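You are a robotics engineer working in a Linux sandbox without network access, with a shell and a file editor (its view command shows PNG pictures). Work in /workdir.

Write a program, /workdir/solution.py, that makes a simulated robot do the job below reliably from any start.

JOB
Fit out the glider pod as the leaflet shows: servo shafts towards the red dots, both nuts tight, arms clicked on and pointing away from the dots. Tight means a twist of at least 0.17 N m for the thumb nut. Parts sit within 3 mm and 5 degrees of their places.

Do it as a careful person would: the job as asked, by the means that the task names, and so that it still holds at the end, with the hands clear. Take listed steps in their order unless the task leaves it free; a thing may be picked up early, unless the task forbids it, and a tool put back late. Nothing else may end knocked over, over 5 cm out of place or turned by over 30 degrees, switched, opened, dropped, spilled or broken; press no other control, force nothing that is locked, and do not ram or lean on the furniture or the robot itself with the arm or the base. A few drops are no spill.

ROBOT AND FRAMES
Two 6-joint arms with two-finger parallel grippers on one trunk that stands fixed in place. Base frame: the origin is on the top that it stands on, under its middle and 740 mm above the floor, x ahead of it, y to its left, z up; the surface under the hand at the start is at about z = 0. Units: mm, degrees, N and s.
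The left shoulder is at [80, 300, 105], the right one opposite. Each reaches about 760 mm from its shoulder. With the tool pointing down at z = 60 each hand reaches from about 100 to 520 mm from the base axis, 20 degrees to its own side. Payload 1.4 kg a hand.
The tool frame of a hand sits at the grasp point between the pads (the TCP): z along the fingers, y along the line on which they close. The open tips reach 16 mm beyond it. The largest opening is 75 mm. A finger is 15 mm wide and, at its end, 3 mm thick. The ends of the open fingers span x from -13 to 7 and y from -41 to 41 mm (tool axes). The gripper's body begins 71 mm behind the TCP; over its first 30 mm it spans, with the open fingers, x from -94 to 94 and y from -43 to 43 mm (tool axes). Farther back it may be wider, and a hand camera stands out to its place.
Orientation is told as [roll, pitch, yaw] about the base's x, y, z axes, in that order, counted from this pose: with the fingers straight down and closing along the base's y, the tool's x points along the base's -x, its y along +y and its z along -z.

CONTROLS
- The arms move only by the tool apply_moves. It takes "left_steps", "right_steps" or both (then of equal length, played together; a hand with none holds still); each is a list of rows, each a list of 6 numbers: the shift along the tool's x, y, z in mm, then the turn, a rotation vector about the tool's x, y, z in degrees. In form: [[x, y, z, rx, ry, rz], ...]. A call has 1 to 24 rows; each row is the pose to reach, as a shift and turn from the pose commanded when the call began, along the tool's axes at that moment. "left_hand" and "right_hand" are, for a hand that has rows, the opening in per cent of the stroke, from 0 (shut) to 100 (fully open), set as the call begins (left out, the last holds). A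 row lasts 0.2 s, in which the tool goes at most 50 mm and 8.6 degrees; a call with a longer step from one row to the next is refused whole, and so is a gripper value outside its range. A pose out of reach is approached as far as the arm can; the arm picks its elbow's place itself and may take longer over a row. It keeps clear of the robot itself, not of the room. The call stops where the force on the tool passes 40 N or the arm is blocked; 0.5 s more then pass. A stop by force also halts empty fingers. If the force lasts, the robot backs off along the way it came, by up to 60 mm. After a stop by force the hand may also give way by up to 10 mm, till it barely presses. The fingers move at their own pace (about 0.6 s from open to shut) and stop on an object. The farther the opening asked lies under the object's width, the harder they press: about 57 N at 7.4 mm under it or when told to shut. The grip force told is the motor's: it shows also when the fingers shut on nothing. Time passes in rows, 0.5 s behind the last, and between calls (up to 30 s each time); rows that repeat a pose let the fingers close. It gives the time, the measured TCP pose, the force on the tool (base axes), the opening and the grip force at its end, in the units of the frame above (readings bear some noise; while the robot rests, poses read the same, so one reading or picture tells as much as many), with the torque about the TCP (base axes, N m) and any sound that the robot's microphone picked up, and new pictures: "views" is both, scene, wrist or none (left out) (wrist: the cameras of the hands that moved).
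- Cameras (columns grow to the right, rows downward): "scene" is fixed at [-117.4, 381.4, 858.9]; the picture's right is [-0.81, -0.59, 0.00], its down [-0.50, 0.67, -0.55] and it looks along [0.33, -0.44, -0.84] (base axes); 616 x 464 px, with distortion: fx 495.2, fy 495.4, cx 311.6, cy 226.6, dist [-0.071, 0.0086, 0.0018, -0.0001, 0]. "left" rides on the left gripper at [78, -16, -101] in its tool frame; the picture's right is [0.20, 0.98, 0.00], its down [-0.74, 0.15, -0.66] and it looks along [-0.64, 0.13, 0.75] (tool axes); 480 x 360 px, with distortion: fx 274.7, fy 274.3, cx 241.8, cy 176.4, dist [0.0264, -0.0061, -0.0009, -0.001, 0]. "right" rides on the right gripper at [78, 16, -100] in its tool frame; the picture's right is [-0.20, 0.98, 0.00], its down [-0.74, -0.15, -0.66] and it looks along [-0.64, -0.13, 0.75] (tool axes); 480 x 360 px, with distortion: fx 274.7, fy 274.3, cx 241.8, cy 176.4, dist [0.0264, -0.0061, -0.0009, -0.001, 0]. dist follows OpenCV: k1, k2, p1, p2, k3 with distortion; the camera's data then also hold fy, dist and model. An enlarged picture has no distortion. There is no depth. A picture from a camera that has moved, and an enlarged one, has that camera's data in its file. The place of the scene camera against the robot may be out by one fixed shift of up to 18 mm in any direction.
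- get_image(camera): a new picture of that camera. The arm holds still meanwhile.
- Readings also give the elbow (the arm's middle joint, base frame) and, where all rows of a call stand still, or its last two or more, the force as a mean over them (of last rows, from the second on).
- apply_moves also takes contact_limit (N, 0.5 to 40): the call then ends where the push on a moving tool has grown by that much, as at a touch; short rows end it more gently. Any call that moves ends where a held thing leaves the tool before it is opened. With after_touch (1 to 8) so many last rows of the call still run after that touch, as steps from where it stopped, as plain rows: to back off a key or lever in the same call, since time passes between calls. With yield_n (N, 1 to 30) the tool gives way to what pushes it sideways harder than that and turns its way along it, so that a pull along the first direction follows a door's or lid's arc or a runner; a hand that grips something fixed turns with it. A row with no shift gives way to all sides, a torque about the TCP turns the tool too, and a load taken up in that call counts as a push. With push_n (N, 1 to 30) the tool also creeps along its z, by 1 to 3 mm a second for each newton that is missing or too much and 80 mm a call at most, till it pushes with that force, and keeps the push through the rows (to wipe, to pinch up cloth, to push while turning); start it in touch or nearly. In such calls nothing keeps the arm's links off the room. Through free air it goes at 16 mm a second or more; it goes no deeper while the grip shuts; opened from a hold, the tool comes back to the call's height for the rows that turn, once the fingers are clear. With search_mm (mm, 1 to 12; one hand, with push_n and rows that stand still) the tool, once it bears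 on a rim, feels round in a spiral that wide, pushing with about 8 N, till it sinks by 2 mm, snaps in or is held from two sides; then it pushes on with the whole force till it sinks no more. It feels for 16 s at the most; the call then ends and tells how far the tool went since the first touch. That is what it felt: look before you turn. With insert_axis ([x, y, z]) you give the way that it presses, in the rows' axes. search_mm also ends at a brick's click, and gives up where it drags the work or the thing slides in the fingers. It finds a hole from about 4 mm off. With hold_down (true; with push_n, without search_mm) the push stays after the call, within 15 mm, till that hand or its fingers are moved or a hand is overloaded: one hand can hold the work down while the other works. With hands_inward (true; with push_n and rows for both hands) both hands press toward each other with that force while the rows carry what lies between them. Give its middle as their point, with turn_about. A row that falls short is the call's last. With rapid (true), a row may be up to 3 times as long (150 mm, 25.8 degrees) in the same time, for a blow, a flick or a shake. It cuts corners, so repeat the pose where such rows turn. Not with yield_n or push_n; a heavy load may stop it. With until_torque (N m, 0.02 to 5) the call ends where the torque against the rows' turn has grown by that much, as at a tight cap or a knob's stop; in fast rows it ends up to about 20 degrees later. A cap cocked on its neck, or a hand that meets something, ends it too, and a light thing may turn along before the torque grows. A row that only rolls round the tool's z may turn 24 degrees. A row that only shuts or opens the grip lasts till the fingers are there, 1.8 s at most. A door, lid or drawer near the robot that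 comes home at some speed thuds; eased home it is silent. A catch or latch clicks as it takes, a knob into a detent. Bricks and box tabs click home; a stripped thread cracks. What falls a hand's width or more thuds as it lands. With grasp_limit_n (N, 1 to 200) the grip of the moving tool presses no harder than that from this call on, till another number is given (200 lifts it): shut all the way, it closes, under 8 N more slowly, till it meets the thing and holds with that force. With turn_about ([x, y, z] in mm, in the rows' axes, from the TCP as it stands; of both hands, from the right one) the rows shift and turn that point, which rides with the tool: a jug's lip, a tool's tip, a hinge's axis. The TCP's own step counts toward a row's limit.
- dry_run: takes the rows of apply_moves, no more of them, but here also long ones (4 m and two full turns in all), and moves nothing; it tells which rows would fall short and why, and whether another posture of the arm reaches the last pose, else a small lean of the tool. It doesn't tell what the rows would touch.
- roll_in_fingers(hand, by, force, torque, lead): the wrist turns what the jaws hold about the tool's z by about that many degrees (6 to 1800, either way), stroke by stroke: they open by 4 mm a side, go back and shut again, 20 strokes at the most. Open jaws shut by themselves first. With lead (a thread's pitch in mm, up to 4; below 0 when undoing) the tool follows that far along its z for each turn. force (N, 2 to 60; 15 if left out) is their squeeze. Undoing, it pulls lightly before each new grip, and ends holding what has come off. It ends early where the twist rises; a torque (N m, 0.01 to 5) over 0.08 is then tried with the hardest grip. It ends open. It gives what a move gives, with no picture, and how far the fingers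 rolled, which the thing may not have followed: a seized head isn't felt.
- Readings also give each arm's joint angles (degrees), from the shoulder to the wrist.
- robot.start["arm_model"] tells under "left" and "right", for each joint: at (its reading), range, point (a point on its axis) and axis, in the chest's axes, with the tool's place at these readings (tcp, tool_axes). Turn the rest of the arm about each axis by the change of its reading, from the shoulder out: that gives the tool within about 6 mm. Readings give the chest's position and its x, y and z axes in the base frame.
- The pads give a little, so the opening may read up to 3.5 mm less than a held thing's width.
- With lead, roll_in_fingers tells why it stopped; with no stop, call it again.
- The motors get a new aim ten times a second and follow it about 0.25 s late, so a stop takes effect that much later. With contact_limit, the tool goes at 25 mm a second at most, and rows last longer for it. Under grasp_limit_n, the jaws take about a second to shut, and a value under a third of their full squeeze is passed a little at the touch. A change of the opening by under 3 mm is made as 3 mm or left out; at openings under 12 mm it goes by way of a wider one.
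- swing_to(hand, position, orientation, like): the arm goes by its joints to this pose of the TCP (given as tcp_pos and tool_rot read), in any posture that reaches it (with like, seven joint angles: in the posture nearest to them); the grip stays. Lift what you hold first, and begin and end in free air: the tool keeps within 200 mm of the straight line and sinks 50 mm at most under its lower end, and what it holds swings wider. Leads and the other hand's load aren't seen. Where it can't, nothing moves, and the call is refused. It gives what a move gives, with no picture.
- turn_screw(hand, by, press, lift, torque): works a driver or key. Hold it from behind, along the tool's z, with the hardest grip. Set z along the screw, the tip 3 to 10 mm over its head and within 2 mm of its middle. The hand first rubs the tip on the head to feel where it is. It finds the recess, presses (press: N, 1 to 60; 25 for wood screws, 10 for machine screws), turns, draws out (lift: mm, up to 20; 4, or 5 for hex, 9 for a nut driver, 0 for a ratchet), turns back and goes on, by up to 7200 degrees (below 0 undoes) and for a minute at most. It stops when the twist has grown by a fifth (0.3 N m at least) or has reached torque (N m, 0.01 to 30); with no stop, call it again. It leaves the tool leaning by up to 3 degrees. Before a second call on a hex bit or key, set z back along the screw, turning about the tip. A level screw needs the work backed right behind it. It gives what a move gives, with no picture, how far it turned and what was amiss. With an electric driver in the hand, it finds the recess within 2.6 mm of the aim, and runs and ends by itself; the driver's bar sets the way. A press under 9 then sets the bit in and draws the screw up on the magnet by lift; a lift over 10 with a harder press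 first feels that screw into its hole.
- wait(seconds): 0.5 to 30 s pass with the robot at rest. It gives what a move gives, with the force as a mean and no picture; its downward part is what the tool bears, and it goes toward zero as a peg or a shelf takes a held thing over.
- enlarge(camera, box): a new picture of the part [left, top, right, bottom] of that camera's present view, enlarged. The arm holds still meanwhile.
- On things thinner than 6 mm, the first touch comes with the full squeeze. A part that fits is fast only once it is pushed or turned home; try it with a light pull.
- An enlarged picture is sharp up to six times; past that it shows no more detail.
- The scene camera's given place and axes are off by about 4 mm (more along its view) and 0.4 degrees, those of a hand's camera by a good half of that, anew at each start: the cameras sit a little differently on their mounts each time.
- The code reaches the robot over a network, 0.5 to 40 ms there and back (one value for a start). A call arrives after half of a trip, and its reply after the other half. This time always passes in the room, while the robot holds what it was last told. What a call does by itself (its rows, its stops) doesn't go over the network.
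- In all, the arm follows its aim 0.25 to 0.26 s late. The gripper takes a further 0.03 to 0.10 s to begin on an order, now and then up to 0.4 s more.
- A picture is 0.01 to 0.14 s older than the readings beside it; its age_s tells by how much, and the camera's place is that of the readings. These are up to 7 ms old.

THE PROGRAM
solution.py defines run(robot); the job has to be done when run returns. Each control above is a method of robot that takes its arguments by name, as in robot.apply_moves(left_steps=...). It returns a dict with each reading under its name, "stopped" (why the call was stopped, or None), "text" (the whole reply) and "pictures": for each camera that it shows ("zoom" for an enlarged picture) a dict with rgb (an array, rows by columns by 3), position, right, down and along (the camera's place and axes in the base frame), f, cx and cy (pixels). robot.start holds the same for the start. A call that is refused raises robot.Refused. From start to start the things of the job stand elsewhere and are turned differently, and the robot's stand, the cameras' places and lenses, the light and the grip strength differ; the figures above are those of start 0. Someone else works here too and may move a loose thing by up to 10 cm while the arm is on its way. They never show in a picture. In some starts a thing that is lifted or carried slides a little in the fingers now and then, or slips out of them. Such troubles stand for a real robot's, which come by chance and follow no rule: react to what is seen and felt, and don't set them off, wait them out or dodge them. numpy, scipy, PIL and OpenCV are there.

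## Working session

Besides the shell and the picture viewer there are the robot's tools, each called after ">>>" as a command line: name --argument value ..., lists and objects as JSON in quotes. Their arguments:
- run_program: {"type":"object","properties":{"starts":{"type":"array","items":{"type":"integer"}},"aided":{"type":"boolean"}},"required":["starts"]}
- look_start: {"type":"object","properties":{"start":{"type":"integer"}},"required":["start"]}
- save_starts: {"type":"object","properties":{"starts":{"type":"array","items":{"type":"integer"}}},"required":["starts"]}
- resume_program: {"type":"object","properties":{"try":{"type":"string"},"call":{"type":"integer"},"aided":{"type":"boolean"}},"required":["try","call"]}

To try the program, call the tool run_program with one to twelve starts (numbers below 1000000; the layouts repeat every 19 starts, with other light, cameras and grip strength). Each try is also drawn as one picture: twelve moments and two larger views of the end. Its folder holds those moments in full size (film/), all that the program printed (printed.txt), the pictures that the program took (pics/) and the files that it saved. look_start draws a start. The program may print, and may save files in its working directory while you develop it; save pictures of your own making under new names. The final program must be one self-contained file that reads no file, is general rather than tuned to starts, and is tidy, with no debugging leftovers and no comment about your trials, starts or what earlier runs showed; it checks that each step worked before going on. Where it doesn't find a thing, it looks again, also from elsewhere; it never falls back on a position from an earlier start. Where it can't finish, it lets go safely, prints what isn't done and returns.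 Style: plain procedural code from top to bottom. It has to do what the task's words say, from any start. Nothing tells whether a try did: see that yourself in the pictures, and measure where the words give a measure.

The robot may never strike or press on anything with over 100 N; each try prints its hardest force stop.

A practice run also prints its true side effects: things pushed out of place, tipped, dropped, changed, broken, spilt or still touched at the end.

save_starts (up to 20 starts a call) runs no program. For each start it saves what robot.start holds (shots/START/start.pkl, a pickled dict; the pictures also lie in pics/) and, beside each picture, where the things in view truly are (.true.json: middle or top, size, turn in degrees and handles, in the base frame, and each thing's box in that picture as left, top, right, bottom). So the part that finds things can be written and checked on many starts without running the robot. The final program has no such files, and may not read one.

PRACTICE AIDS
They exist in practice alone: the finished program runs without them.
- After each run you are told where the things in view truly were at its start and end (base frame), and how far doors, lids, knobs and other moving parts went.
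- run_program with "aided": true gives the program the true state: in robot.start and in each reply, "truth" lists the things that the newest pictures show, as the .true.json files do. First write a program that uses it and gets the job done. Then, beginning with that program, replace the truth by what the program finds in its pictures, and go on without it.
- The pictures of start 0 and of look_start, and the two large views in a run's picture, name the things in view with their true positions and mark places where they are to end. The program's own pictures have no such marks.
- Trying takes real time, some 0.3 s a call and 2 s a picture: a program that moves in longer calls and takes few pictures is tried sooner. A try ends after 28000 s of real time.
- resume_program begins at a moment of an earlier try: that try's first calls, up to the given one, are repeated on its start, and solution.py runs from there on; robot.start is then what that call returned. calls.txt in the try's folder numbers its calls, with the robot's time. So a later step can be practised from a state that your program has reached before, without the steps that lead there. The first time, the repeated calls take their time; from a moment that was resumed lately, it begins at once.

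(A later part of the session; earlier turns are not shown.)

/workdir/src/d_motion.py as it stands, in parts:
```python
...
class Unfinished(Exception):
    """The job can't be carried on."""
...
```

>>> run_program --starts '[614,619]'

```text
start 614: the program ran to its end; ended at 1265 s after 1145 calls; force stops 0; side effects: none; picture: runs/066_start614/film.png
truly, at the start (base frame, mm): standard servo middle [451.0, 36.0, 23.0], turned -123.0 degrees; standard servo middle [308.0, 164.0, 23.0], turned 163.0 degrees; standard servo middle [507.0, 335.0, 23.0], turned 77.0 degrees; clamp frame middle [364.0, -35.0, 18.0], turned -90.0 degrees; receiver battery middle [417.0, 265.0, 15.0], turned 14.0 degrees; servo arm middle [232.0, -193.0, 21.0], turned -90.0 degrees; servo arm middle [284.0, -193.0, 21.0], turned -90.0 degrees; servo arm middle [336.0, -193.0, 21.0], turned -90.0 degrees; thumb nut middle [356.0, 103.0, 7.0], turned -13.0 degrees; thumb nut middle [52.0, -100.0, 7.0], turned 97.0 degrees; top spar middle [344.0, 393.0, 15.0], turned 0.0 degrees; top spar middle [344.0, 424.0, 15.0], turned 0.0 degrees; trailing edge strip middle [344.0, 455.0, 18.0], turned 0.0 degrees; leading edge strip middle [344.0, 486.0, 20.0], turned 0.0 degrees; slotted spar middle [344.0, 517.0, 19.0], turned 0.0 degrees; slotted spar middle [344.0, 548.0, 19.0], turned 0.0 degrees
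truly, at the end (base frame, mm): standard servo middle [235.0, 5.0, 53.0], turned -90.0 degrees; standard servo middle [235.0, 50.0, 53.0], turned -90.0 degrees; standard servo middle [235.0, 95.0, 53.0], turned -90.0 degrees; clamp frame middle [235.0, 49.0, 60.0], turned -90.0 degrees; receiver battery middle [236.0, 201.0, 57.0], turned -90.0 degrees; servo arm middle [235.0, 95.0, 76.0], turned -90.0 degrees; servo arm middle [235.0, 50.0, 76.0], turned -89.0 degrees; servo arm middle [235.0, 5.0, 76.0], turned -89.0 degrees; thumb nut middle [235.0, -40.0, 69.0], turned -64.0 degrees; thumb nut middle [235.0, 140.0, 69.0], turned 133.0 degrees; top spar middle [344.0, 393.0, 15.0], turned 0.0 degrees; top spar middle [344.0, 424.0, 15.0], turned 0.0 degrees; trailing edge strip middle [344.0, 455.0, 18.0], turned 0.0 degrees; leading edge strip middle [344.0, 486.0, 20.0], turned 0.0 degrees; slotted spar middle [344.0, 517.0, 19.0], turned 0.0 degrees; slotted spar middle [344.0, 548.0, 19.0], turned 0.0 degrees
The pod is fitted out.

start 619: the program ran to its end; ended at 1170 s after 867 calls; force stops 0; side effects: none; picture: runs/066_start619/film.png
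truly, at the start (base frame, mm): standard servo middle [355.0, 378.0, 23.0], turned -128.0 degrees; standard servo middle [438.0, 341.0, 23.0], turned -5.0 degrees; standard servo middle [472.0, 127.0, 23.0], turned 4.0 degrees; clamp frame middle [414.0, 15.0, 18.0], turned -90.0 degrees; receiver battery middle [391.0, 184.0, 15.0], turned -105.0 degrees; servo arm middle [282.0, -143.0, 21.0], turned -90.0 degrees; servo arm middle [334.0, -143.0, 21.0], turned -90.0 degrees; servo arm middle [386.0, -143.0, 21.0], turned -90.0 degrees; thumb nut middle [353.0, -8.0, 7.0], turned -139.0 degrees; top spar middle [394.0, 443.0, 15.0], turned 0.0 degrees; top spar middle [394.0, 474.0, 15.0], turned 0.0 degrees; trailing edge strip middle [394.0, 505.0, 18.0], turned 0.0 degrees; leading edge strip middle [394.0, 536.0, 20.0], turned 0.0 degrees; slotted spar middle [394.0, 567.0, 19.0], turned 0.0 degrees; glider leaflet middle [654.0, 115.0, 133.0], turned -90.0 degrees; slotted spar middle [394.0, 598.0, 19.0], turned 0.0 degrees
truly, at the end (base frame, mm): standard servo middle [285.0, 100.0, 53.0], turned -90.0 degrees; standard servo middle [285.0, 145.0, 53.0], turned -90.0 degrees; standard servo middle [285.0, 55.0, 53.0], turned -90.0 degrees; clamp frame middle [285.0, 100.0, 60.0], turned -90.0 degrees; receiver battery middle [285.0, 253.0, 57.0], turned 90.0 degrees; servo arm middle [285.0, 145.0, 76.0], turned -91.0 degrees; servo arm middle [285.0, 100.0, 76.0], turned -91.0 degrees; servo arm middle [285.0, 55.0, 76.0], turned -90.0 degrees; thumb nut middle [285.0, 10.0, 69.0], turned -120.0 degrees; thumb nut middle [285.0, 190.0, 69.0], turned 153.0 degrees; top spar middle [394.0, 443.0, 15.0], turned 0.0 degrees; top spar middle [394.0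, 474.0, 15.0], turned 0.0 degrees; trailing edge strip middle [394.0, 505.0, 18.0], turned 0.0 degrees; leading edge strip middle [394.0, 536.0, 20.0], turned 0.0 degrees; slotted spar middle [394.0, 567.0, 19.0], turned 0.0 degrees; slotted spar middle [394.0, 598.0, 19.0], turned 0.0 degrees
The pod is fitted out.
```

```bash
cd /workdir; python tmp/sm.py 066 1200
```

```text
614 The pod is fitted out. ::  |s#120L/12 g  |s#160L/24 g  |s#214L relay g g  |s#254L  |f#306L g  |n#430L  |n#643L g  |a#821R  |a#891R  |a#953R/12 re  |b#1032L re
619 The pod is fitted out. ::  |s#119L g g  |s#162L re  |s#234L  |f#277L  |n#327R  |n#472L g  |a#629R/12  |a#689L/24  |a#741L/24 g g  |b#795L
```

```bash
cd /workdir && ls runs/066_start614/ck_* runs/066_start619/ck_*; grep -n -E "^CK|^WAY|stock" runs/066_start614/log.txt | cut -c1-260; grep -n -E "^CK|^WAY" runs/066_start619/log.txt | tail -5; sed -n '628,634p' runs/065_start614/calls.txt; sed -n '1078,1088p' runs/065_start619/calls.txt
```

```text
runs/066_start614/ck_1032.pkl
runs/066_start614/ck_1118.pkl
runs/066_start614/ck_120.pkl
runs/066_start614/ck_160.pkl
runs/066_start614/ck_214.pkl
runs/066_start614/ck_306.pkl
runs/066_start614/ck_358.pkl
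runs/066_start614/ck_573.pkl
runs/066_start614/ck_788.pkl
runs/066_start614/ck_878.pkl
runs/066_start614/ck_944.pkl
runs/066_start619/ck_119.pkl
runs/066_start619/ck_162.pkl
runs/066_start619/ck_234.pkl
runs/066_start619/ck_277.pkl
runs/066_start619/ck_327.pkl
runs/066_start619/ck_472.pkl
runs/066_start619/ck_612.pkl
runs/066_start619/ck_689.pkl
runs/066_start619/ck_741.pkl
runs/066_start619/ck_795.pkl
runs/066_start619/ck_837.pkl
5:stock [('pod', 232, 36), ('battery', 420, 247), ('servo', 308, 148), ('nut', 357, 86), ('servo', 446, 17), ('frame', 360, -53), ('nut', 43, -111), ('servo', 510, 315), ('arm', 337, -211), ('arm', 285, -210), ('arm', 233, -209)]
6:CK 120
7:WAY #120 servo left 20 12 True o39 [445.95  17.38   1.78] -34.10 
41:CK 160
42:WAY #160 servo left 20 24 True o39 [308.08 148.47   0.84] -108.46 
88:CK 214
89:WAY #214 servo left 54 0 False o73 [510.3  315.03   0.99] 166.79 
118:WAY #254 servo left 20 0 True o39 [346.27 195.01   0.91] -110.06 
162:CK 306
163:WAY #306 frame left 56 0 True o75 [359.8  -52.72  16.76] -91.68 
215:CK 358
216:WAY #430 nut left 24 0 True o43 [356.79  85.7   -2.  ] 138.38 
311:CK 573
312:WAY #643 nut left 24 0 True o43 [  42.92 -110.92   -2.  ] 61.73 
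413:CK 788
427:WAY #821 arm right 11.60 0 True o30 [ 336.79 -211.36   15.86] -1.60 
483:CK 878
484:WAY #891 arm right 11.60 0 True o30 [ 284.99 -209.96   15.69] -1.43 
531:CK 944
532:WAY #953 arm right 11.60 12 True o30 [ 232.65 -208.53   15.75] -1.66 
605:CK 1032
606:WAY #1032 battery left 29 0 True o48 [419.83 246.87   1.42] 12.68 
695:CK 1118
490:CK 741
491:WAY #741 arm left 11.60 24 True o30 [ 301.72 -134.81   15.36] 2.47 
540:CK 795
541:WAY #795 battery left 29 0 True o48 [390.58 196.42   0.62] 76.54 
583:CK 837
628 686.1 s wait
629 686.1 s get_image
630 686.1 s enlarge
631 686.4 s dry_run
632 688.7 s apply_moves
633 693.9 s apply_moves
634 694.9 s wait
1078 1461.0 s wait
1079 1461.0 s get_image
1080 1461.0 s enlarge
1081 1461.1 s dry_run
1082 1463.0 s apply_moves
1083 1463.0 s dry_run
1084 1463.7 s apply_moves
1085 1469.1 s apply_moves
1086 1471.0 s apply_moves
1087 1472.0 s wait
1088 1472.0 s get_image
```

```bash
cd /workdir; ls; cat build.sh; cat dev.sh; wc -l src/*.py solution.py; diff -r src src_062 | head -300
```

```text
__pycache__
build.sh
dev.sh
pics
runs
shots
solution.py
src
src_020
src_022
src_025
src_032
src_034
src_038
src_047
src_048
src_050
src_062
start0
tmp
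#!/bin/bash
# build.sh [extra dev files]: concatenates the sources into solution.py
cd /workdir
cat src/[a-h]_*.py "$@" > solution.py && python -m py_compile solution.py && wc -l solution.py
#!/bin/bash
# dev.sh [RUN CALL]: builds the logging version, optionally resuming from a checkpoint
cd /workdir
if [ -n "$1" ]; then echo "RESUME=('$1',$2)" > src/x_res.py; else echo "RESUME=None" > src/x_res.py; fi
./build.sh src/x_dev.py src/x_exp.py src/x_res.py; date
   176 src/a_base.py
   135 src/b_edges.py
   209 src/c_vision.py
   156 src/c_wshapes.py
   243 src/d_motion.py
   328 src/e_find.py
   437 src/f_handle.py
   165 src/g_fit.py
   107 src/h_main.py
    45 src/x_dev.py
    35 src/x_drop.py
    32 src/x_drop2.py
    39 src/x_drop3.py
    20 src/x_dry.py
    72 src/x_exp.py
     6 src/x_force.py
    30 src/x_pos.py
     1 src/x_res.py
    13 src/x_sw.py
    20 src/x_t1.py
    24 src/x_win.py
  2074 solution.py
  4367 total
diff -r src/c_wshapes.py src_062/c_wshapes.py
44,51d43
< def filled_out(mask):
<     """The mask with each of its patches grown to its convex hull."""
<     hulls = np.zeros(mask.shape, np.uint8)
<     for contour in cv2.findContours(mask.astype(np.uint8), cv2.RETR_EXTERNAL, cv2.CHAIN_APPROX_SIMPLE)[0]:
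<         cv2.fillConvexPoly(hulls, cv2.convexHull(contour), 1)
<     return hulls > 0
< 
< 
60,61d51
<     if kind == "battery":   # its glossy wrap may glare and its label may lie in the shade
<         return filled_out(green) | grey, grey & (red > 0.16), green
64c54
<             "arm": (grey & (light > -1.2), hollow > 0.15, white)}[kind]
---
>             "arm": (grey & (light > -1.2), hollow > 0.15, white), "battery": (green | grey, white, green)}[kind]
diff -r src/d_motion.py src_062/d_motion.py
10c10
< CELL, MAP_CORNER, MAP_SHAPE = 4.0, np.array([-100.0, -640.0]), (215, 320)
---
> CELL, MAP_CORNER, MAP_SHAPE = 4.0, np.array([-40.0, -640.0]), (200, 320)
diff -r src/e_find.py src_062/e_find.py
242,255c242,244
< def viewpoint(job, hand, point, height, roll):
<     """The joint angles that show a point to the camera with about this roll, from aside where the room is short; or None."""
<     for aside, turn in [(aside, turn) for aside in (0, 60, -60) for turn in (0, 25, -25)]:
<         pose = shifted(*point[:2], height, rz=bearing(hand, point) + roll + turn) @ shifted(-25 if aside else -45, aside) @ DOWN
<         end = lifted(hand, pose)
<         if end is not None and clearance(job, carried(posed(hand, end), hand_points(75))) > 12:
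<             park_other(job, hand)
<             if passable(job, hand, np.linspace(hand.joints, end, 7)[1:]):
<                 return end
<     return None
< 
< 
< def circle_round(job, first_hand, point, height, opening):
<     """The whole and the enlarged view of a point from three sides. Where the first hand gets too few, the other adds its own."""
---
> def circle_round(job, hand, point, height, opening):
>     """The views of a point from three sides."""
>     park_other(job, hand)
257,260c246,251
<     for hand in sorted(job.hands, key=lambda one: one is not first_hand):
<         for roll in (-75, 0, 75) if len(views) < 2 else ():
<             if travel(job, hand, viewpoint(job, hand, point, height, roll), opening):
<                 views.append(look(job, hand, point, 55))
---
>     for roll in (-75, 0, 75):
>         end = lifted(hand, shifted(*point[:2], height, rz=bearing(hand, point) + roll) @ shifted(-45) @ DOWN)
>         if end is None or clearance(job, carried(posed(hand, end), hand_points(75))) < 12:
>             continue
>         if passable(job, hand, np.linspace(hand.joints, end, 7)[1:]) and travel(job, hand, end, opening):
>             views.append(look(job, hand, point, 55))
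264,273d254
< def glance_round(job, hand, point):
<     """Views of the table round a point."""
<     return [whole for whole, _ in circle_round(job, hand, point, 135, 4)]
< 
< 
< def occupied(job, point):
<     """Tells whether something stood at this place when it was mapped. Back beside the trunk, the map is too poor to tell."""
<     return point[0] > 40 and on_map(job.heights, point) > 0
< 
< 
278c259
<     if one.share < (0.55 if one.lie else 0.3) or occupied(job, carried(one.pose, CENTRES[kind])):
---
>     if one.share < (0.55 if one.lie else 0.3) or on_map(job.heights, carried(one.pose, CENTRES[kind])) > 0:
295c276
<             if known or occupied(job, point) or any(norm(point - other) < 20 for other in tried):
---
>             if known or on_map(job.heights, point) > 0 or any(norm(point - other) < 20 for other in tried):
311c292,293
<     search(job, hand, thing.kind, glance_round(job, hand, thing.pose[:3, 3] * (1, 1, 0)))
---
>     point = thing.pose[:3, 3] * (1, 1, 0)
>     search(job, hand, thing.kind, [whole for whole, _ in circle_round(job, hand, point, 135, 4)])
diff -r src/f_handle.py src_062/f_handle.py
161,164c161,162
<     poses = [thing.pose @ shifted(rz=spin) for spin in spins]
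<     for pose in poses:
<         holds = [hold for hold in ranked(job, thing, pose, turning, 3) if failures(job, hold[1], pose @ hold[2].pose) < 3]
<         for way in put_downs(job, thing, holds, after, places):
---
>     for pose in [thing.pose @ shifted(rz=spin) for spin in spins]:
>         for way in put_downs(job, thing, ranked(job, thing, pose, turning, 3), after, places):
167,168c165
<     options = [(pose, ranked(job, thing, pose, grips)) for pose in poses[:3]]
<     thing.pose, holds = min(options, key=lambda option: min((hold[0] for hold in option[1]), default=np.inf))
---
>     holds = ranked(job, thing, thing.pose, grips)
diff -r src/h_main.py src_062/h_main.py
16c16
<                 views = glance_round(job, hand, np.array([turned, 140 * hand.side, 0])) + survey(job, hand, turned)
---
>                 views = survey(job, hand, turned)
```

```bash
cd /workdir; cat src/x_dev.py; echo ------; cat src/x_exp.py; echo -----; cat src/h_main.py; ls runs | tail -30; ls runs/066_start614 | head -50
```

```text
import pickle,time,sys,os
np.set_printoptions(precision=2,suppress=True,linewidth=200)
VIEWS=[];NCALL=[0];LAST={};FITS=[]
def say(*a): print(*[('%.2f'%x if isinstance(x,float) else x) for x in a],file=LOG,flush=True)
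LOG=open('log.txt','w')
class Spy:
    def __init__(s,r): s.r=r;s.start=r.start;s.Refused=r.Refused
    def __getattr__(s,n):
        def f(**k):
            NCALL[0]+=1;rep=getattr(s.r,n)(**k)
            if 'truth' in rep and rep['truth']: LAST['truth']=rep['truth']
            if 't' in rep: LAST['reply']={a:b for a,b in rep.items() if a!='pictures'}
            extra=[l for l in rep['text'].split('\n') if not l.strip().startswith(('t:','left_','right_','chest','left joints allow','right joints allow','stops so far')) and l.strip()] if 't' in rep else []
            if rep.get('stopped') or extra: say('  #%d'%NCALL[0],n,'STOP' if rep.get('stopped') else '',rep.get('stopped') or '',' | '.join(extra)[:500])
            return rep
        return f
_look=look
def look(*a,**k):
    v=_look(*a,**k);VIEWS.append([SimpleNamespace(**{**vars(x),'rgb':None,'channels':None,'hand':x.hand.name,'hidden':cv2.imencode('.png',x.hidden.astype(np.uint8))[1]}) for x in v])
    for x in v: x.index=len(VIEWS)-1
    return v
_fit=fit
def fit(views,outline,guess,spread,reach,solids=(),pivot=np.eye(4)):
    f=_fit(views,outline,guess,spread,reach,solids,pivot);who=sys._getframe(1).f_code.co_name
    if who=='<listcomp>': who=sys._getframe(2).f_code.co_name
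    if who not in('spot','<genexpr>'):
        say('    v%d'%views[0].index,who,'sh',float(f.share),f.hits,as_step(inv(guess@pivot)@f.pose@pivot))
        FITS.append(dict(view=views[0].index,who=who,cams=[v.camera for v in views],outline=outline,guess=guess,spread=spread,reach=reach,solids=list(solids),pivot=pivot,pose=f.pose))
    return f
def dump(job):
    r=job.robot;job.robot=None;pickle.dump((VIEWS,FITS,job),open('views.pkl','wb'));job.robot=r
def checkpoint(job,*more):
    r=job.robot;job.robot=None;pickle.dump((job,more),open('ck_%d.pkl'%NCALL[0],'wb'));job.robot=r;say('CK',NCALL[0])
def restore(robot,run,call):
    job,more=pickle.load(open('/workdir/runs/%s/ck_%d.pkl'%(run,call),'rb'));job.robot=Spy(robot);NCALL[0]=call
    if 'left_tcp_pos' in robot.start: [take_readings(h,robot.start) for h in job.hands]
    return (job,*more)
def state(hand,tag='',goal=None):
    r=LAST['reply'];h=hand.name
    say('  #%d'%NCALL[0],tag,'' if goal is None else as_step(inv(goal)@true_tool(hand)@(hand.held.in_hand if hand.held else np.eye(4))),'F',np.array(r[h+'_ft_force']),'M',np.array(r[h+'_moment']),'w',r[h+'_gripper_width'],r[h+'_grasp_force'],'t',r['t'])
def truth(name):
    for t in LAST.get('truth',[]):
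        if name in t['name']: say('     truth',t['name'],t['centre'],t['yaw'],t['tilt'],t['foot_top_z'])
------
def spy(name,after):
    f=globals()[name]
    def g(*a,**k):
        r=f(*a,**k);after(r,*a,**k);return r
    globals()[name]=g
spy('twist',lambda r,job,hand,turn: say('    twist',turn,r,hand.width))
spy('choose',lambda w,job,kind,goal: say('WAY #%d'%NCALL[0],kind,w.hand.name,w.grip.width,w.grip.lean,{'fit':True,'stop':False,'drag':'drag'}[w.aim],'o%d'%w.grip.opening,w.thing.pose[:3,3],float(yaw_of(w.thing.pose)),'' if not w.thing.lie else 'TURN' if abs(w.pose[2,:3]-w.thing.pose[2,:3]).max()>0.01 else 'MOVE'))
spy('pick',lambda r,job,w: state(w.hand,'pick %s'%r))
spy('line_up',lambda r,job,h,p: state(h,'lined %s'%r,p))
spy('push',lambda r,job,h,f,**k: state(h,'push %s %s'%(f,k or ''),LAST.get('goal',np.eye(4))))
spy('enter',lambda r,job,w: state(w.hand,'enter %s'%r,w.pose))
spy('screw_down',lambda r,job,w: say('  screw',r))
spy('click_on',lambda r,job,w: state(w.hand,'click %s'%r,LAST['goal']))
spy('tighten_again',lambda r,job,w: say('  again',r))
_stand=stand
def stand(job,hand,rows,opening=None,**k):
    z=true_tool(hand)[2,3];r=_stand(job,hand,rows,opening,**k);fr=sys._getframe(1)
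    if fr.f_code.co_name=='grasp' and opening==0: say('    shut dz',float(z-fr.f_locals['tool'][2,3]),as_step(inv(fr.f_locals['tool'])@true_tool(hand))[:3],hand.width)
    return r
spy('come_near',lambda r,job,h,tool,g: state(h,'near %s %s'%(r,h.joints),raised(tool,g.over)))
_glide=glide
def glide(job,hand,target,*a,**k):
    r=_glide(job,hand,target,*a,**k)
    if sys._getframe(1).f_code.co_name=='grasp' and norm(true_tool(hand)[:3,3]-target[:3,3])>3: state(hand,'  off %s'%hand.joints,target)
    return r
spy('in_place',lambda r,job,h,t,g: say('  in_place',r,as_step(inv(g)@t.pose)))
spy('survey',lambda r,job,h,*a: say('  survey',h.name))
spy('take_stock',lambda r,job: (say('stock',[(t.kind+'?'*(t.state=='doubtful'),*np.round(t.pose[:2,3]).astype(int).tolist()) for t in job.things]),checkpoint(job)))
spy('fit_part',lambda r,job,k,g: (job.__dict__.setdefault('done',[]).append(r),checkpoint(job)))
_install=install
def install(job,way): LAST['goal']=way.pose;return _install(job,way)
_new_job=new_job
def new_job(robot):
    if RESUME:
        job=restore(robot,*RESUME)[0];job.heard=[]
    else: job=_new_job(Spy(robot))
    LAST['job']=job;return job
_take_stock=take_stock
def take_stock(job):
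    if not RESUME: _take_stock(job)
_fit_part=fit_part
def fit_part(job,kind,goal):
    for w in getattr(job,'done',[]):
        if w.thing.kind==kind and apart(w.pose,goal)<15: return w
    return _fit_part(job,kind,goal)
_tighten_again=tighten_again
def tighten_again(job,way): return any(w.thing.kind=='arm' for w in getattr(job,'done',[])) or _tighten_again(job,way)
_run=run
def run(robot):
    try: _run(robot)
    except Exception:
        import traceback;say(traceback.format_exc());print('CRASH',traceback.format_exc()[-300:])
    finally: dump(LAST['job']);say('END',NCALL[0])

spy('low_route',lambda p,job,h,end: say('  low', None if p is None else ' '.join('%d'%carried(posed(h,j),hand_points(h.width,h.held))[:,2].min() for j in p)))
spy('look_around',lambda r,job,h,p: (say('  around',[(t.kind+'?'*(t.state=='doubtful')+'~'*bool(t.lie),*np.round(t.pose[:3,3]).astype(int).tolist()) for t in job.things if t.state!='fitted']),checkpoint(job)))

_passable=passable
def passable(job,hand,path):
    r=_passable(job,hand,path)
    if not r and sys._getframe(1).f_code.co_name=='low_route': say('  impassable')
    return r
def lie_text(one): return '%s sh %.2f at %s'%('up' if one.lie is None else tuple(int(x) for x in one.lie.turn),one.share,one.pose[:3,3].round())
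_lie_at=lie_at
def lie_at(views,kind,point):
    one=_lie_at(views,kind,point);LAST['lie']=lie_text(one);say('    lie',sys._getframe(1).f_code.co_name,len(views),kind,LAST['lie']);return one
_find_tumbled=find_tumbled
def find_tumbled(view,thing):
    p=thing.pose;r=_find_tumbled(view,thing);say('    tumbled v%d'%view.index,r,thing.pose[:3,3]-p[:3,3]);return r
spy('put_down',lambda r,job,w,p: state(w.hand,'put %s at %s'%(r,p[:3,3].round())))
spy('drag',lambda r,job,w: state(w.hand,'dragged to %s'%w.pose[:3,3].round()))
spy('approach',lambda r,job,w: r or say('  approach False','known' if w.thing.score==np.inf else 'lost',w.thing.pose[:3,3]))
-----


# ---------------------------------------------------------------- the job

def choose(job, kind, goal):
    """The best way to bring a loose part of this kind to the goal; where there is none, it looks around anew."""
    for turned in (6, -10, 14, None):
        loose = [thing for thing in job.things if thing.kind == kind and thing.state == "loose"]
        doubtful = [thing for thing in job.things if thing.kind == kind and thing.state == "doubtful"]
        for things in ([thing for thing in loose if apart(thing.pose, goal) < 20], loose, doubtful):
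            ways = [way for way in (plan(job, thing, goal) for thing in things) if way]
            if ways:
                return min(ways, key=lambda way: way.cost)
        if turned is not None:
            for hand in job.hands:
                views = glance_round(job, hand, np.array([turned, 140 * hand.side, 0])) + survey(job, hand, turned)
                map_table(job, views)
                search(job, hand, kind, views)
                if turned != 6:
                    notice(job, views, [kind], SURE[kind] - KNOWN[kind] + 0.04)
    raise Unfinished("no %s is to be found within reach" % kind)


def empty_hand(job, way):
    """Sets down what is still in the fingers, or forgets what has left them."""
    thing, hand = way.thing, way.hand
    if hand.held and hand.width > SHUT:
        ease_off(job, hand)
        if thing.kind == "arm" and not thing.lie:   # it is safer on the table than on its holder's thin peg
            spares = put_downs(job, thing, [(0, hand, way.grip)], (0, 0, 0), free_places(job, thing, thing.pose[:3, 3]))
            way.origin = next((spare.pose for spare in spares), way.origin)
    for _ in range(2):
        if hand.held and hand.width > SHUT:
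            put_down(job, way, way.origin)
    if hand.held and hand.width > SHUT:
        raise Unfinished("the %s can't be set down" % thing.kind)
    if hand.held:
        forget(job, thing)
        hand.held = None


def fit_part(job, kind, goal):
    """Brings one part to its place, by stops on the table where it needs another grip. Gives the way that did it."""
    job.tried = []
    for _ in range(16):
        way = job.way = choose(job, kind, goal)
        attempt, from_afar = (way.hand, way.thing.pose @ way.grip.pose), way.thing.score < np.inf
        near = approach(job, way)
        if from_afar and way.thing.score == np.inf and (not near or way.aim == "drag"):
            continue   # now that its exact place is known, another grip may do
        if near and way.aim == "drag":
            drag(job, way)
        elif not near or not pick(job, way):
            job.tried.append(attempt)
        elif way.aim == "fit":
            if install(job, way):
                way.thing.state = "fitted"
                return way
            job.tried.append(attempt)
        elif put_down(job, way, way.pose):
            continue
        empty_hand(job, way)
        look_around(job, way.hand, way.thing)
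    raise Unfinished("the %s doesn't go into its place" % kind)


def fit_out(job):
    """Takes the leaflet's steps in their order, and looks at the end whether all that shows is still in its place."""
    ways = []
    for kind, goal in goals(job.pod.pose):
        ways.append(fit_part(job, kind, goal))
        nuts = [way for way in ways if way.thing.kind == "nut"]
        if kind == "nut" and len(nuts) == len(STUDS):   # the frame settles under the second nut, which may slacken the first
            if not tighten_again(job, nuts[0]):
                raise Unfinished("the first nut doesn't stay tight")
            nuts[0].thing.state = "fitted"
    for way in ways[len(POCKETS):-1]:
        if not hover(job, way.hand, way.pose @ way.grip.pose, way.grip) or not in_place(job, way.hand, way.thing, way.pose):
            way.thing.state = "loose"
    if any(way.thing.state != "fitted" for way in ways):
        raise Unfinished("not all parts are seen to have stayed in their places")


def new_job(robot):
    return SimpleNamespace(
        robot=robot, hands=[new_hand(robot.start, name) for name in ("left", "right")], things=[], heard=[], tried=[], way=None,
        shown=np.zeros((len(LEVELS), *MAP_SHAPE), bool), clear=np.zeros((len(LEVELS), *MAP_SHAPE), bool),
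        bright=np.zeros(MAP_SHAPE, bool), leaflet_distance=np.full(MAP_SHAPE, 500.0))


def run(robot):
    job = new_job(robot)
    try:
        take_stock(job)
        fit_out(job)
        print("The pod is fitted out.")
    except (Unfinished, robot.Refused) as trouble:
        fitted = [thing.kind for thing in job.things if thing.state == "fitted"]
        missing = ["%s (%d)" % (kind, count - fitted.count(kind)) for kind, count in COUNTS.items() if fitted.count(kind) < count]
        print("Stopped: %s. Not fitted: %s." % (trouble, ", ".join(missing)))
    for hand in job.hands:
        try:
            if hand.held:
                empty_hand(job, job.way)
            park(job, hand)
        except (Unfinished, robot.Refused) as trouble:
            print("The %s hand stays where it is: %s." % (hand.name, trouble))
062_start549
062_start568
062_start587
063_start600
063_start601
063_start602
063_start603
063_start604
063_start605
063_start606
063_start607
063_start608
063_start609
063_start610
063_start611
064_start608
065_start612
065_start613
065_start614
065_start615
065_start616
065_start617
065_start618
065_start619
065_start620
065_start621
065_start622
065_start623
066_start614
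066_start619
calls.txt
ck_1032.pkl
ck_1118.pkl
ck_120.pkl
ck_160.pkl
ck_214.pkl
ck_306.pkl
ck_358.pkl
ck_573.pkl
ck_788.pkl
ck_878.pkl
ck_944.pkl
film
film.png
log.txt
pics
printed.txt
solution.py
views.pkl
```

```bash
cd /workdir; cp -r src src_067; cat > src/x_stop.py <<'EOF'
def tighten_again(job,way): raise Unfinished("test over")
EOF
echo "RESUME=('066_start614',573)" > src/x_res.py; ./build.sh src/x_dev.py src/x_exp.py src/x_res.py src/x_stop.py; sed -n 625,640p runs/065_start614/calls.txt | cut -c1-200
```

```text
2075 solution.py
625 682.3 s apply_moves
626 683.7 s apply_moves
627 685.0 s apply_moves
628 686.1 s wait
629 686.1 s get_image
630 686.1 s enlarge
631 686.4 s dry_run
632 688.7 s apply_moves
633 693.9 s apply_moves
634 694.9 s wait
635 695.0 s get_image
636 698.7 s apply_moves
637 699.7 s wait
638 699.8 s get_image
639 702.1 s apply_moves
640 703.1 s wait
```

>>> resume_program --try "065_start614" --call 632

```text
start 614: the program ran to its end; ended at 1457 s after 639 calls; force stops 0; side effects: none; picture: runs/067_start614/film.png
truly, at the start (base frame, mm): standard servo middle [451.0, 36.0, 23.0], turned -123.0 degrees; standard servo middle [308.0, 164.0, 23.0], turned 163.0 degrees; standard servo middle [507.0, 335.0, 23.0], turned 77.0 degrees; clamp frame middle [364.0, -35.0, 18.0], turned -90.0 degrees; receiver battery middle [417.0, 265.0, 15.0], turned 14.0 degrees; servo arm middle [232.0, -193.0, 21.0], turned -90.0 degrees; servo arm middle [284.0, -193.0, 21.0], turned -90.0 degrees; servo arm middle [336.0, -193.0, 21.0], turned -90.0 degrees; thumb nut middle [356.0, 103.0, 7.0], turned -13.0 degrees; thumb nut middle [52.0, -100.0, 7.0], turned 97.0 degrees; top spar middle [344.0, 393.0, 15.0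], turned 0.0 degrees; top spar middle [344.0, 424.0, 15.0], turned 0.0 degrees; trailing edge strip middle [344.0, 455.0, 18.0], turned 0.0 degrees; leading edge strip middle [344.0, 486.0, 20.0], turned 0.0 degrees; slotted spar middle [344.0, 517.0, 19.0], turned 0.0 degrees; slotted spar middle [344.0, 548.0, 19.0], turned 0.0 degrees
truly, at the end (base frame, mm): standard servo middle [235.0, 5.0, 53.0], turned -90.0 degrees; standard servo middle [235.0, 50.0, 53.0], turned -90.0 degrees; standard servo middle [235.0, 95.0, 53.0], turned -90.0 degrees; clamp frame middle [234.0, 50.0, 60.0], turned -90.0 degrees; receiver battery middle [417.0, 265.0, 15.0], turned 14.0 degrees; servo arm middle [232.0, -193.0, 21.0], turned -90.0 degrees; servo arm middle [284.0, -193.0, 21.0], turned -90.0 degrees; servo arm middle [336.0, -193.0, 21.0], turned -90.0 degrees; thumb nut middle [235.0, -40.0, 69.0], turned 3.0 degrees; thumb nut middle [235.0, 140.0, 69.0], turned 57.0 degrees; top spar middle [344.0, 393.0, 15.0], turned 0.0 degrees; top spar middle [344.0, 424.0, 15.0], turned 0.0 degrees; trailing edge strip middle [344.0, 455.0, 18.0], turned 0.0 degrees; leading edge strip middle [344.0, 486.0, 20.0], turned 0.0 degrees; slotted spar middle [344.0, 517.0, 19.0], turned 0.0 degrees; slotted spar middle [344.0, 548.0, 19.0], turned 0.0 degrees
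Stopped: test over. Not fitted: arm (3), battery (1).
```

```bash
cd /workdir; python tmp/sm.py 067_start614 900 | cut -c1-220 | head -120
```

```text
(no output)
```

View /workdir/runs/067_start614/film.png

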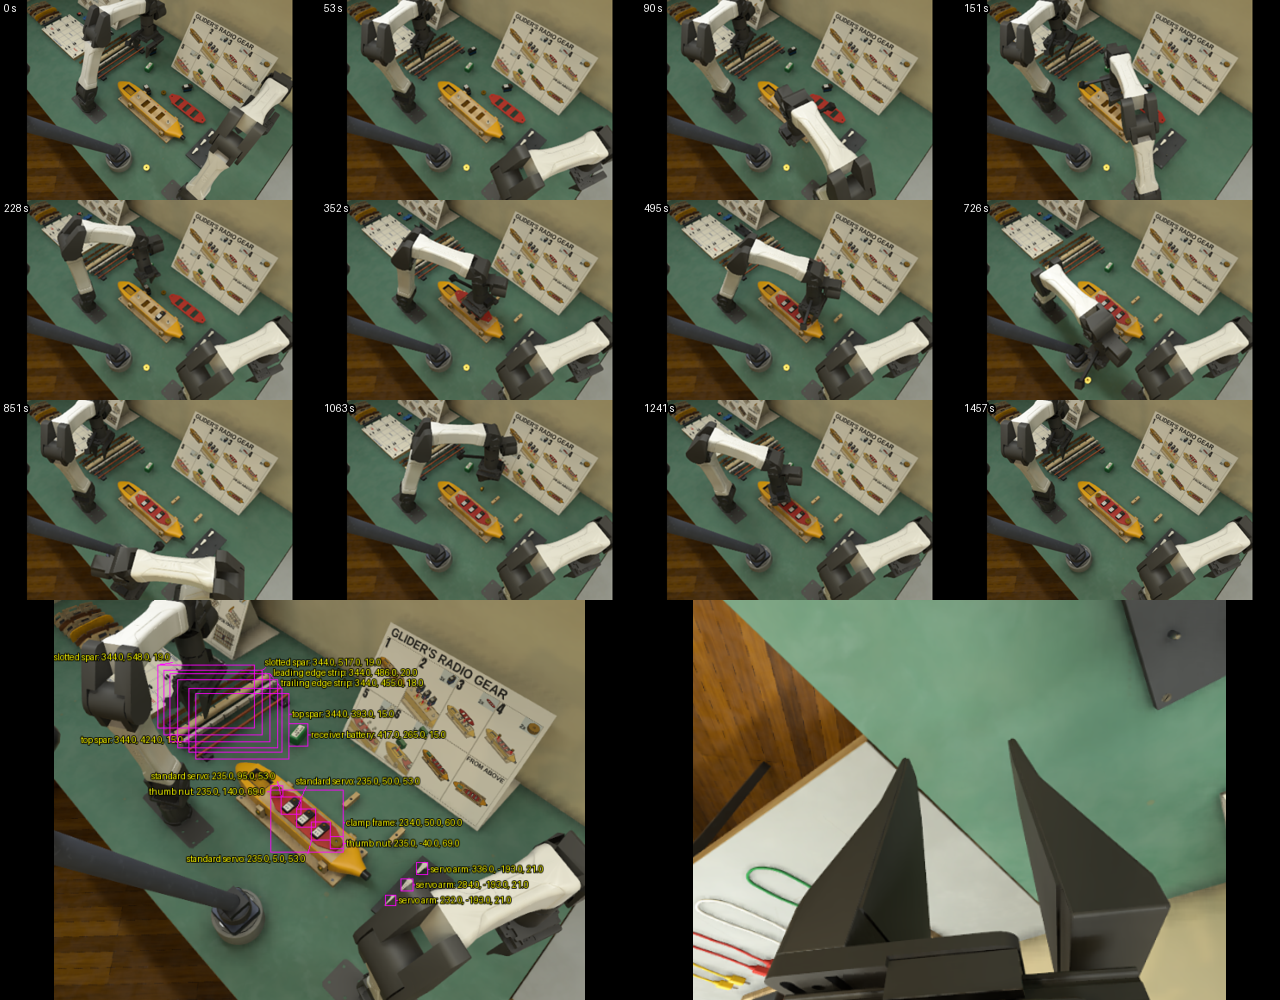

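```bash
cd /workdir; ls runs/067_start614 | head -30; grep -v '^    v' runs/067_start614/log.txt | cut -c1-200 | head -150
```

```text
calls.txt
ck_1025.pkl
ck_1073.pkl
ck_1211.pkl
ck_692.pkl
ck_776.pkl
ck_850.pkl
ck_928.pkl
ck_975.pkl
film
film.png
log.txt
pics
printed.txt
solution.py
views.pkl
WAY #643 nut left 24 0 True o43 [  42.92 -110.92   -2.  ] 61.73 
  approach False lost [  42.92 -110.92   -2.  ]
    lie search 3 nut (0, 180, 0) sh 0.92 at [-37. -90.  13.]
    lie examine 4 nut (0, 180, 0) sh 0.99 at [-38. -89.  13.]
  around [('battery', 420, 247, 1), ('arm', 337, -211, 16), ('arm', 285, -210, 16), ('arm', 233, -209, 16), ('nut~', -38, -89, 13)]
CK 692
WAY #716 nut right 24 34 False o43 [-37.81 -88.57  13.  ] 157.00 MOVE
  #718 near True [121.7 -21.8 144.3  37.3 116.7  50.9] [-2.86  0.31  1.49 -0.01 -0.27  0.26] F [-0.5  0.4  1.2] M [-0.05 -0.04  0.02] w 42.60 0.00 t 778.40
    tumbled v8 True [-0.36  0.85  2.04]
    shut dz 1.25 [-1.31  1.75 -0.59] 23.70
  #725 pick True  F [ 0.2 -0.3 -1.9] M [0.07 0.   0.02] w 23.70 57.90 t 783.60
  low None
  #726 apply_moves   right hand out of reach, approached as far as the arm can: row 6 (row 6: the arm would meet the robot's body; short by 10.0 mm and 3.0 degrees)
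  #727 apply_moves   right hand out of reach, approached as far as the arm can: row 1 (row 1: the arm would meet the robot's body; short by 5.0 mm and 1.0 degrees)
  #728 apply_moves   right hand out of reach, approached as far as the arm can: row 1 (row 1: the arm would meet the robot's body; short by 7.0 mm and 2.0 degrees)
  #729 apply_moves   right hand out of reach, approached as far as the arm can: row 2 (row 2: the arm would meet the robot's body; short by 3.0 mm and 1.0 degrees)
  #730 apply_moves   right hand out of reach, approached as far as the arm can: row 2 (row 2: the arm would meet the robot's body; short by 4.0 mm and 1.0 degrees)
  #731 apply_moves   right hand out of reach, approached as far as the arm can: row 2 (row 2: the arm would meet the robot's body; short by 4.0 mm and 1.0 degrees)
  #732 apply_moves   right hand out of reach, approached as far as the arm can: row 2 (row 2: the arm would meet the robot's body; short by 4.0 mm and 1.0 degrees)
  #733 apply_moves   right hand out of reach, approached as far as the arm can: row 2 (row 2: the arm would meet the robot's body; short by 4.0 mm and 1.0 degrees)
  #734 apply_moves   right hand out of reach, approached as far as the arm can: row 2 (row 2: the arm would meet the robot's body; short by 4.0 mm and 1.0 degrees)
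  #735 put False at [135.  90.  13.]  F [ 1.1 -2.  -2.9] M [-0.09 -0.05  0.  ] w 23.70 58.90 t 798.20
  low None
  #741 put False at [-38. -88.  15.]  F [-2.8  1.5 -0.4] M [ 0.1   0.01 -0.06] w 35.70 0.10 t 809.90
    lie search 3 nut (0, 180, 0) sh 0.98 at [-39. -87.  13.]
    lie examine 3 nut (0, 180, 0) sh 1.00 at [-39. -87.  13.]
  around [('battery', 420, 247, 1), ('arm', 337, -211, 16), ('arm', 285, -210, 16), ('arm', 233, -209, 16), ('nut~', -39, -87, 13)]
CK 776
WAY #814 nut right 24 34 False o43 [-39.49 -87.03  13.  ] -135.00 MOVE
  #815 apply_moves   right hand out of reach, approached as far as the arm can: row 15 (row 15: the arm would meet the robot's body; short by 18.0 mm and 4.0 degrees) | the right forearm leant on some
  #816 apply_moves   right hand out of reach, approached as far as the arm can: row 1 (row 1: the arm would meet the robot's body; short by 13.0 mm and 2.0 degrees) | the right forearm leant on someth
  #816 near False [101.9 -13.8 117.9  71.5 118.5  68.6] [-98.66 -50.84 -32.92  11.31   5.48   8.89] F [10.6  1.2  0.9] M [0.01 0.   0.04] w 43.00 0.00 t 869.50
  approach False known [-39.49 -87.03  13.  ]
  #818 apply_moves   the right forearm leant on something, up to 17 N
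    lie search 3 nut (0, 180, 0) sh 0.97 at [-38. -87.  13.]
    lie examine 3 nut (0, 180, 0) sh 1.00 at [-39. -87.  13.]
  around [('battery', 420, 247, 1), ('arm', 337, -211, 16), ('arm', 285, -210, 16), ('arm', 233, -209, 16), ('nut~', -39, -87, 13)]
CK 850
WAY #873 nut left 24 -25 False o43 [-39.32 -87.34  13.  ] 142.00 MOVE
  #876 near True [91.3 47.5 64.2 80.2 68.3 50.7] [ 0.94  0.01  0.41  0.59  0.26 -0.03] F [0.  0.6 0.2] M [ 0.02  0.06 -0.02] w 43.00 0.00 t 929.90
    tumbled v21 True [ 2.56 -0.25  0.79]
  #880 near True [91.1 48.6 62.3 81.7 68.9 50.1] [-0.36 -0.41  1.09 -0.34  0.26  0.07] F [-0.6  5.5 -1.9] M [-0.03  0.03  0.07] w 43.00 0.20 t 931.70
    tumbled v22 True [ 0.84 -0.47  0.29]
    shut dz 0.95 [-0.8  -0.4  -1.41] 23.70
  #887 pick True  F [ 0.1  8.6 -1.3] M [-0.05 -0.01 -0.02] w 23.70 59.30 t 937.10
  low 96 96 93 44 44 39 39 23 27 44 44 63 63 63 63 63 63 66 73 78 82 82 87 87 88 88 88 88 88 82 77 70 28 14 14 19
  #895 put False at [345.  90.  13.]  F [-0.9 -0.2 -2.3] M [-0.02 -0.01 -0.02] w 35.60 0.10 t 953.10
    lie search 3 nut (0, 180, 0) sh 0.90 at [348.  88.  13.]
    lie examine 3 nut (0, 180, 0) sh 0.99 at [348.  88.  13.]
  around [('battery', 420, 247, 1), ('arm', 337, -211, 16), ('arm', 285, -210, 16), ('arm', 233, -209, 16), ('nut~', 348, 88, 13)]
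CK 928
WAY #928 nut left 24 -34 False o43 [348.36  87.81  13.  ] -120.00 TURN
  #930 near True [ 12.6  28.3 102.3  58.5  56.9  69.5] [ 0.04  0.41 -0.45 -0.33 -0.05 -0.14] F [ 0.5 -0.3 -0.4] M [ 0.03  0.01 -0.01] w 43.00 0.00 t 999.50
    tumbled v29 True [-0.75  0.8   0.19]
    shut dz 0.96 [ 0.86  0.42 -0.43] 23.40
  #937 pick True  F [-0.8  0.7 -2.9] M [-0.07 -0.05 -0.06] w 23.40 59.40 t 1004.70
  low 19 13 21 23
  #943 put False at [358. 114.  13.]  F [ 0.   0.3 -0.9] M [-0.06 -0.01  0.  ] w 36.40 0.00 t 1015.60
    lie search 3 nut (0, 90, 0) sh 0.89 at [362. 112.  12.]
    lie examine 3 nut (0, 90, 0) sh 0.95 at [362. 112.  12.]
  around [('battery', 419, 245, 1), ('arm', 337, -211, 16), ('arm', 285, -210, 16), ('arm', 233, -209, 16), ('nut~', 362, 112, 12)]
CK 975
WAY #975 nut left 24 0 False o43 [361.84 112.15  11.77] -73.00 MOVE
  #978 near True [ 35.1  25.4  90.6  61.4  89.2 -38.2] [-0.84 -0.34 -1.73 -0.16 -0.29  0.31] F [-2.9  2.7 -0.6] M [-0.04 -0.02  0.06] w 42.60 0.00 t 1065.70
    tumbled v36 True [-0.35 -1.46  1.  ]
    shut dz -0.27 [1.55 0.65 1.85] 24.20
  #985 pick True  F [ 5.7 -4.8 -0.8] M [ 0.07 -0.02  0.05] w 24.20 59.20 t 1071.70
  low 14 14 30 30 31
  #992 put False at [340.  67.  12.]  F [-2.6  2.  -1.2] M [-0.03 -0.05 -0.03] w 36.10 0.00 t 1084.00
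    lie search 3 nut (0, 90, 0) sh 0.82 at [339.  66.  12.]
    lie examine 3 nut (0, 90, 0) sh 0.96 at [340.  66.  12.]
  around [('battery', 419, 245, 1), ('arm', 337, -211, 16), ('arm', 285, -210, 16), ('arm', 233, -209, 16), ('nut~', 340, 66, 12)]
CK 1025
WAY #1025 nut left 24 -34 False o43 [339.92  65.59  11.77] 52.00 TURN
  #1027 near True [16.1 31.6 94.  66.  57.8 64.3] [ 2.12 -0.74 -2.09 -0.08 -0.1  -0.08] F [-5.9  1.3 -0.7] M [ 0.02 -0.01 -0.05] w 42.60 0.00 t 1130.20
    tumbled v43 True [-0.39  1.33  0.26]
    shut dz -0.90 [-0.5  -0.28  1.93] 23.70
  #1034 pick True  F [ 1.1 -0.4 -1.2] M [ 0.02 -0.03 -0.01] w 23.80 59.00 t 1136.70
  low 18 15 14 13 15 19 27
  #1041 put False at [360. 137.   1.]  F [2.  0.5 0. ] M [ 0.03  0.02 -0.01] w 35.70 0.00 t 1149.00
    lie search 3 nut up sh 0.92 at [365. 133.   0.]
    lie examine 3 nut up sh 0.97 at [365. 133.   0.]
  around [('battery', 419, 245, 2), ('arm', 337, -211, 16), ('arm', 285, -210, 16), ('arm', 233, -209, 16), ('nut', 365, 133, 1)]
CK 1073
WAY #1073 nut left 24 0 True o43 [364.51 133.23   1.41] -131.98 
  #1079 near True [ 32.8  20.3  99.8  57.5  89.2 -59.1] [-0.33  0.14 -3.48 -0.29 -0.04 -0.08] F [0.2 1.  1.4] M [0.02 0.06 0.  ] w 43.00 0.10 t 1197.00
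    shut dz 0.51 [-0.81  0.05  0.51] 22.80
  #1089 pick True  F [-0.3  0.3 -1.2] M [-0.02 -0.05 -0.01] w 22.80 58.80 t 1203.50
  low 14 13 13 13 27 70 78 78 78 88 88 88 88
  #1107 lined True [-0.42 -0.18  0.29  0.15  0.01  0.09] F [ 1.  -0.5 -0.1] M [-0.03  0.02  0.  ] w 22.80 59.30 t 1214.60
  #1111 enter True [ 0.38 -0.32  4.88  0.19 -0.21  0.09] F [-0.2  0.9 -0.7] M [-0.03  0.08  0.01] w 22.80 59.30 t 1219.00
    twist 1 0.05 22.70
    twist 1 0.03 23.70
    twist 1 0.06 23.00
    twist 1 0.03 23.70
    twist 1 0.06 23.00
    twist 1 0.07 23.70
    twist 1 0.05 23.00
    twist 1 0.08 23.70
    twist 1 0.03 23.00
    twist 1 0.03 23.70
    twist 1 0.05 23.10
    twist 1 0.04 23.70
    twist 1 0.06 23.00
  #1190 apply_moves STOP stopped in row 23 (left hand): the torque grew by the amount asked; the commanded pose is now the measured one stopped in row 23 (left hand): the torque grew by the amount ask
    twist 3 0.12 23.50
    twist 3 0.09 23.40
  #1197 apply_moves STOP stopped in row 3 (left hand): the torque grew by the amount asked; the commanded pose is now the measured one stopped in row 3 (left hand): the torque grew by the amount asked
    twist 3 0.21 23.20
    twist 3 0.21 23.20
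    twist 3 0.27 23.20
    twist 3 0.32 23.20
    twist 3 0.30 23.20
    twist 3 0.32 23.20
    twist 3 0.34 23.20
    twist 3 0.35 23.20
    twist 3 0.38 23.20
  screw True
  in_place True [ 0.24  0.06 -0.21 -0.02  0.04  0.  ]
CK 1211
END 1212
```

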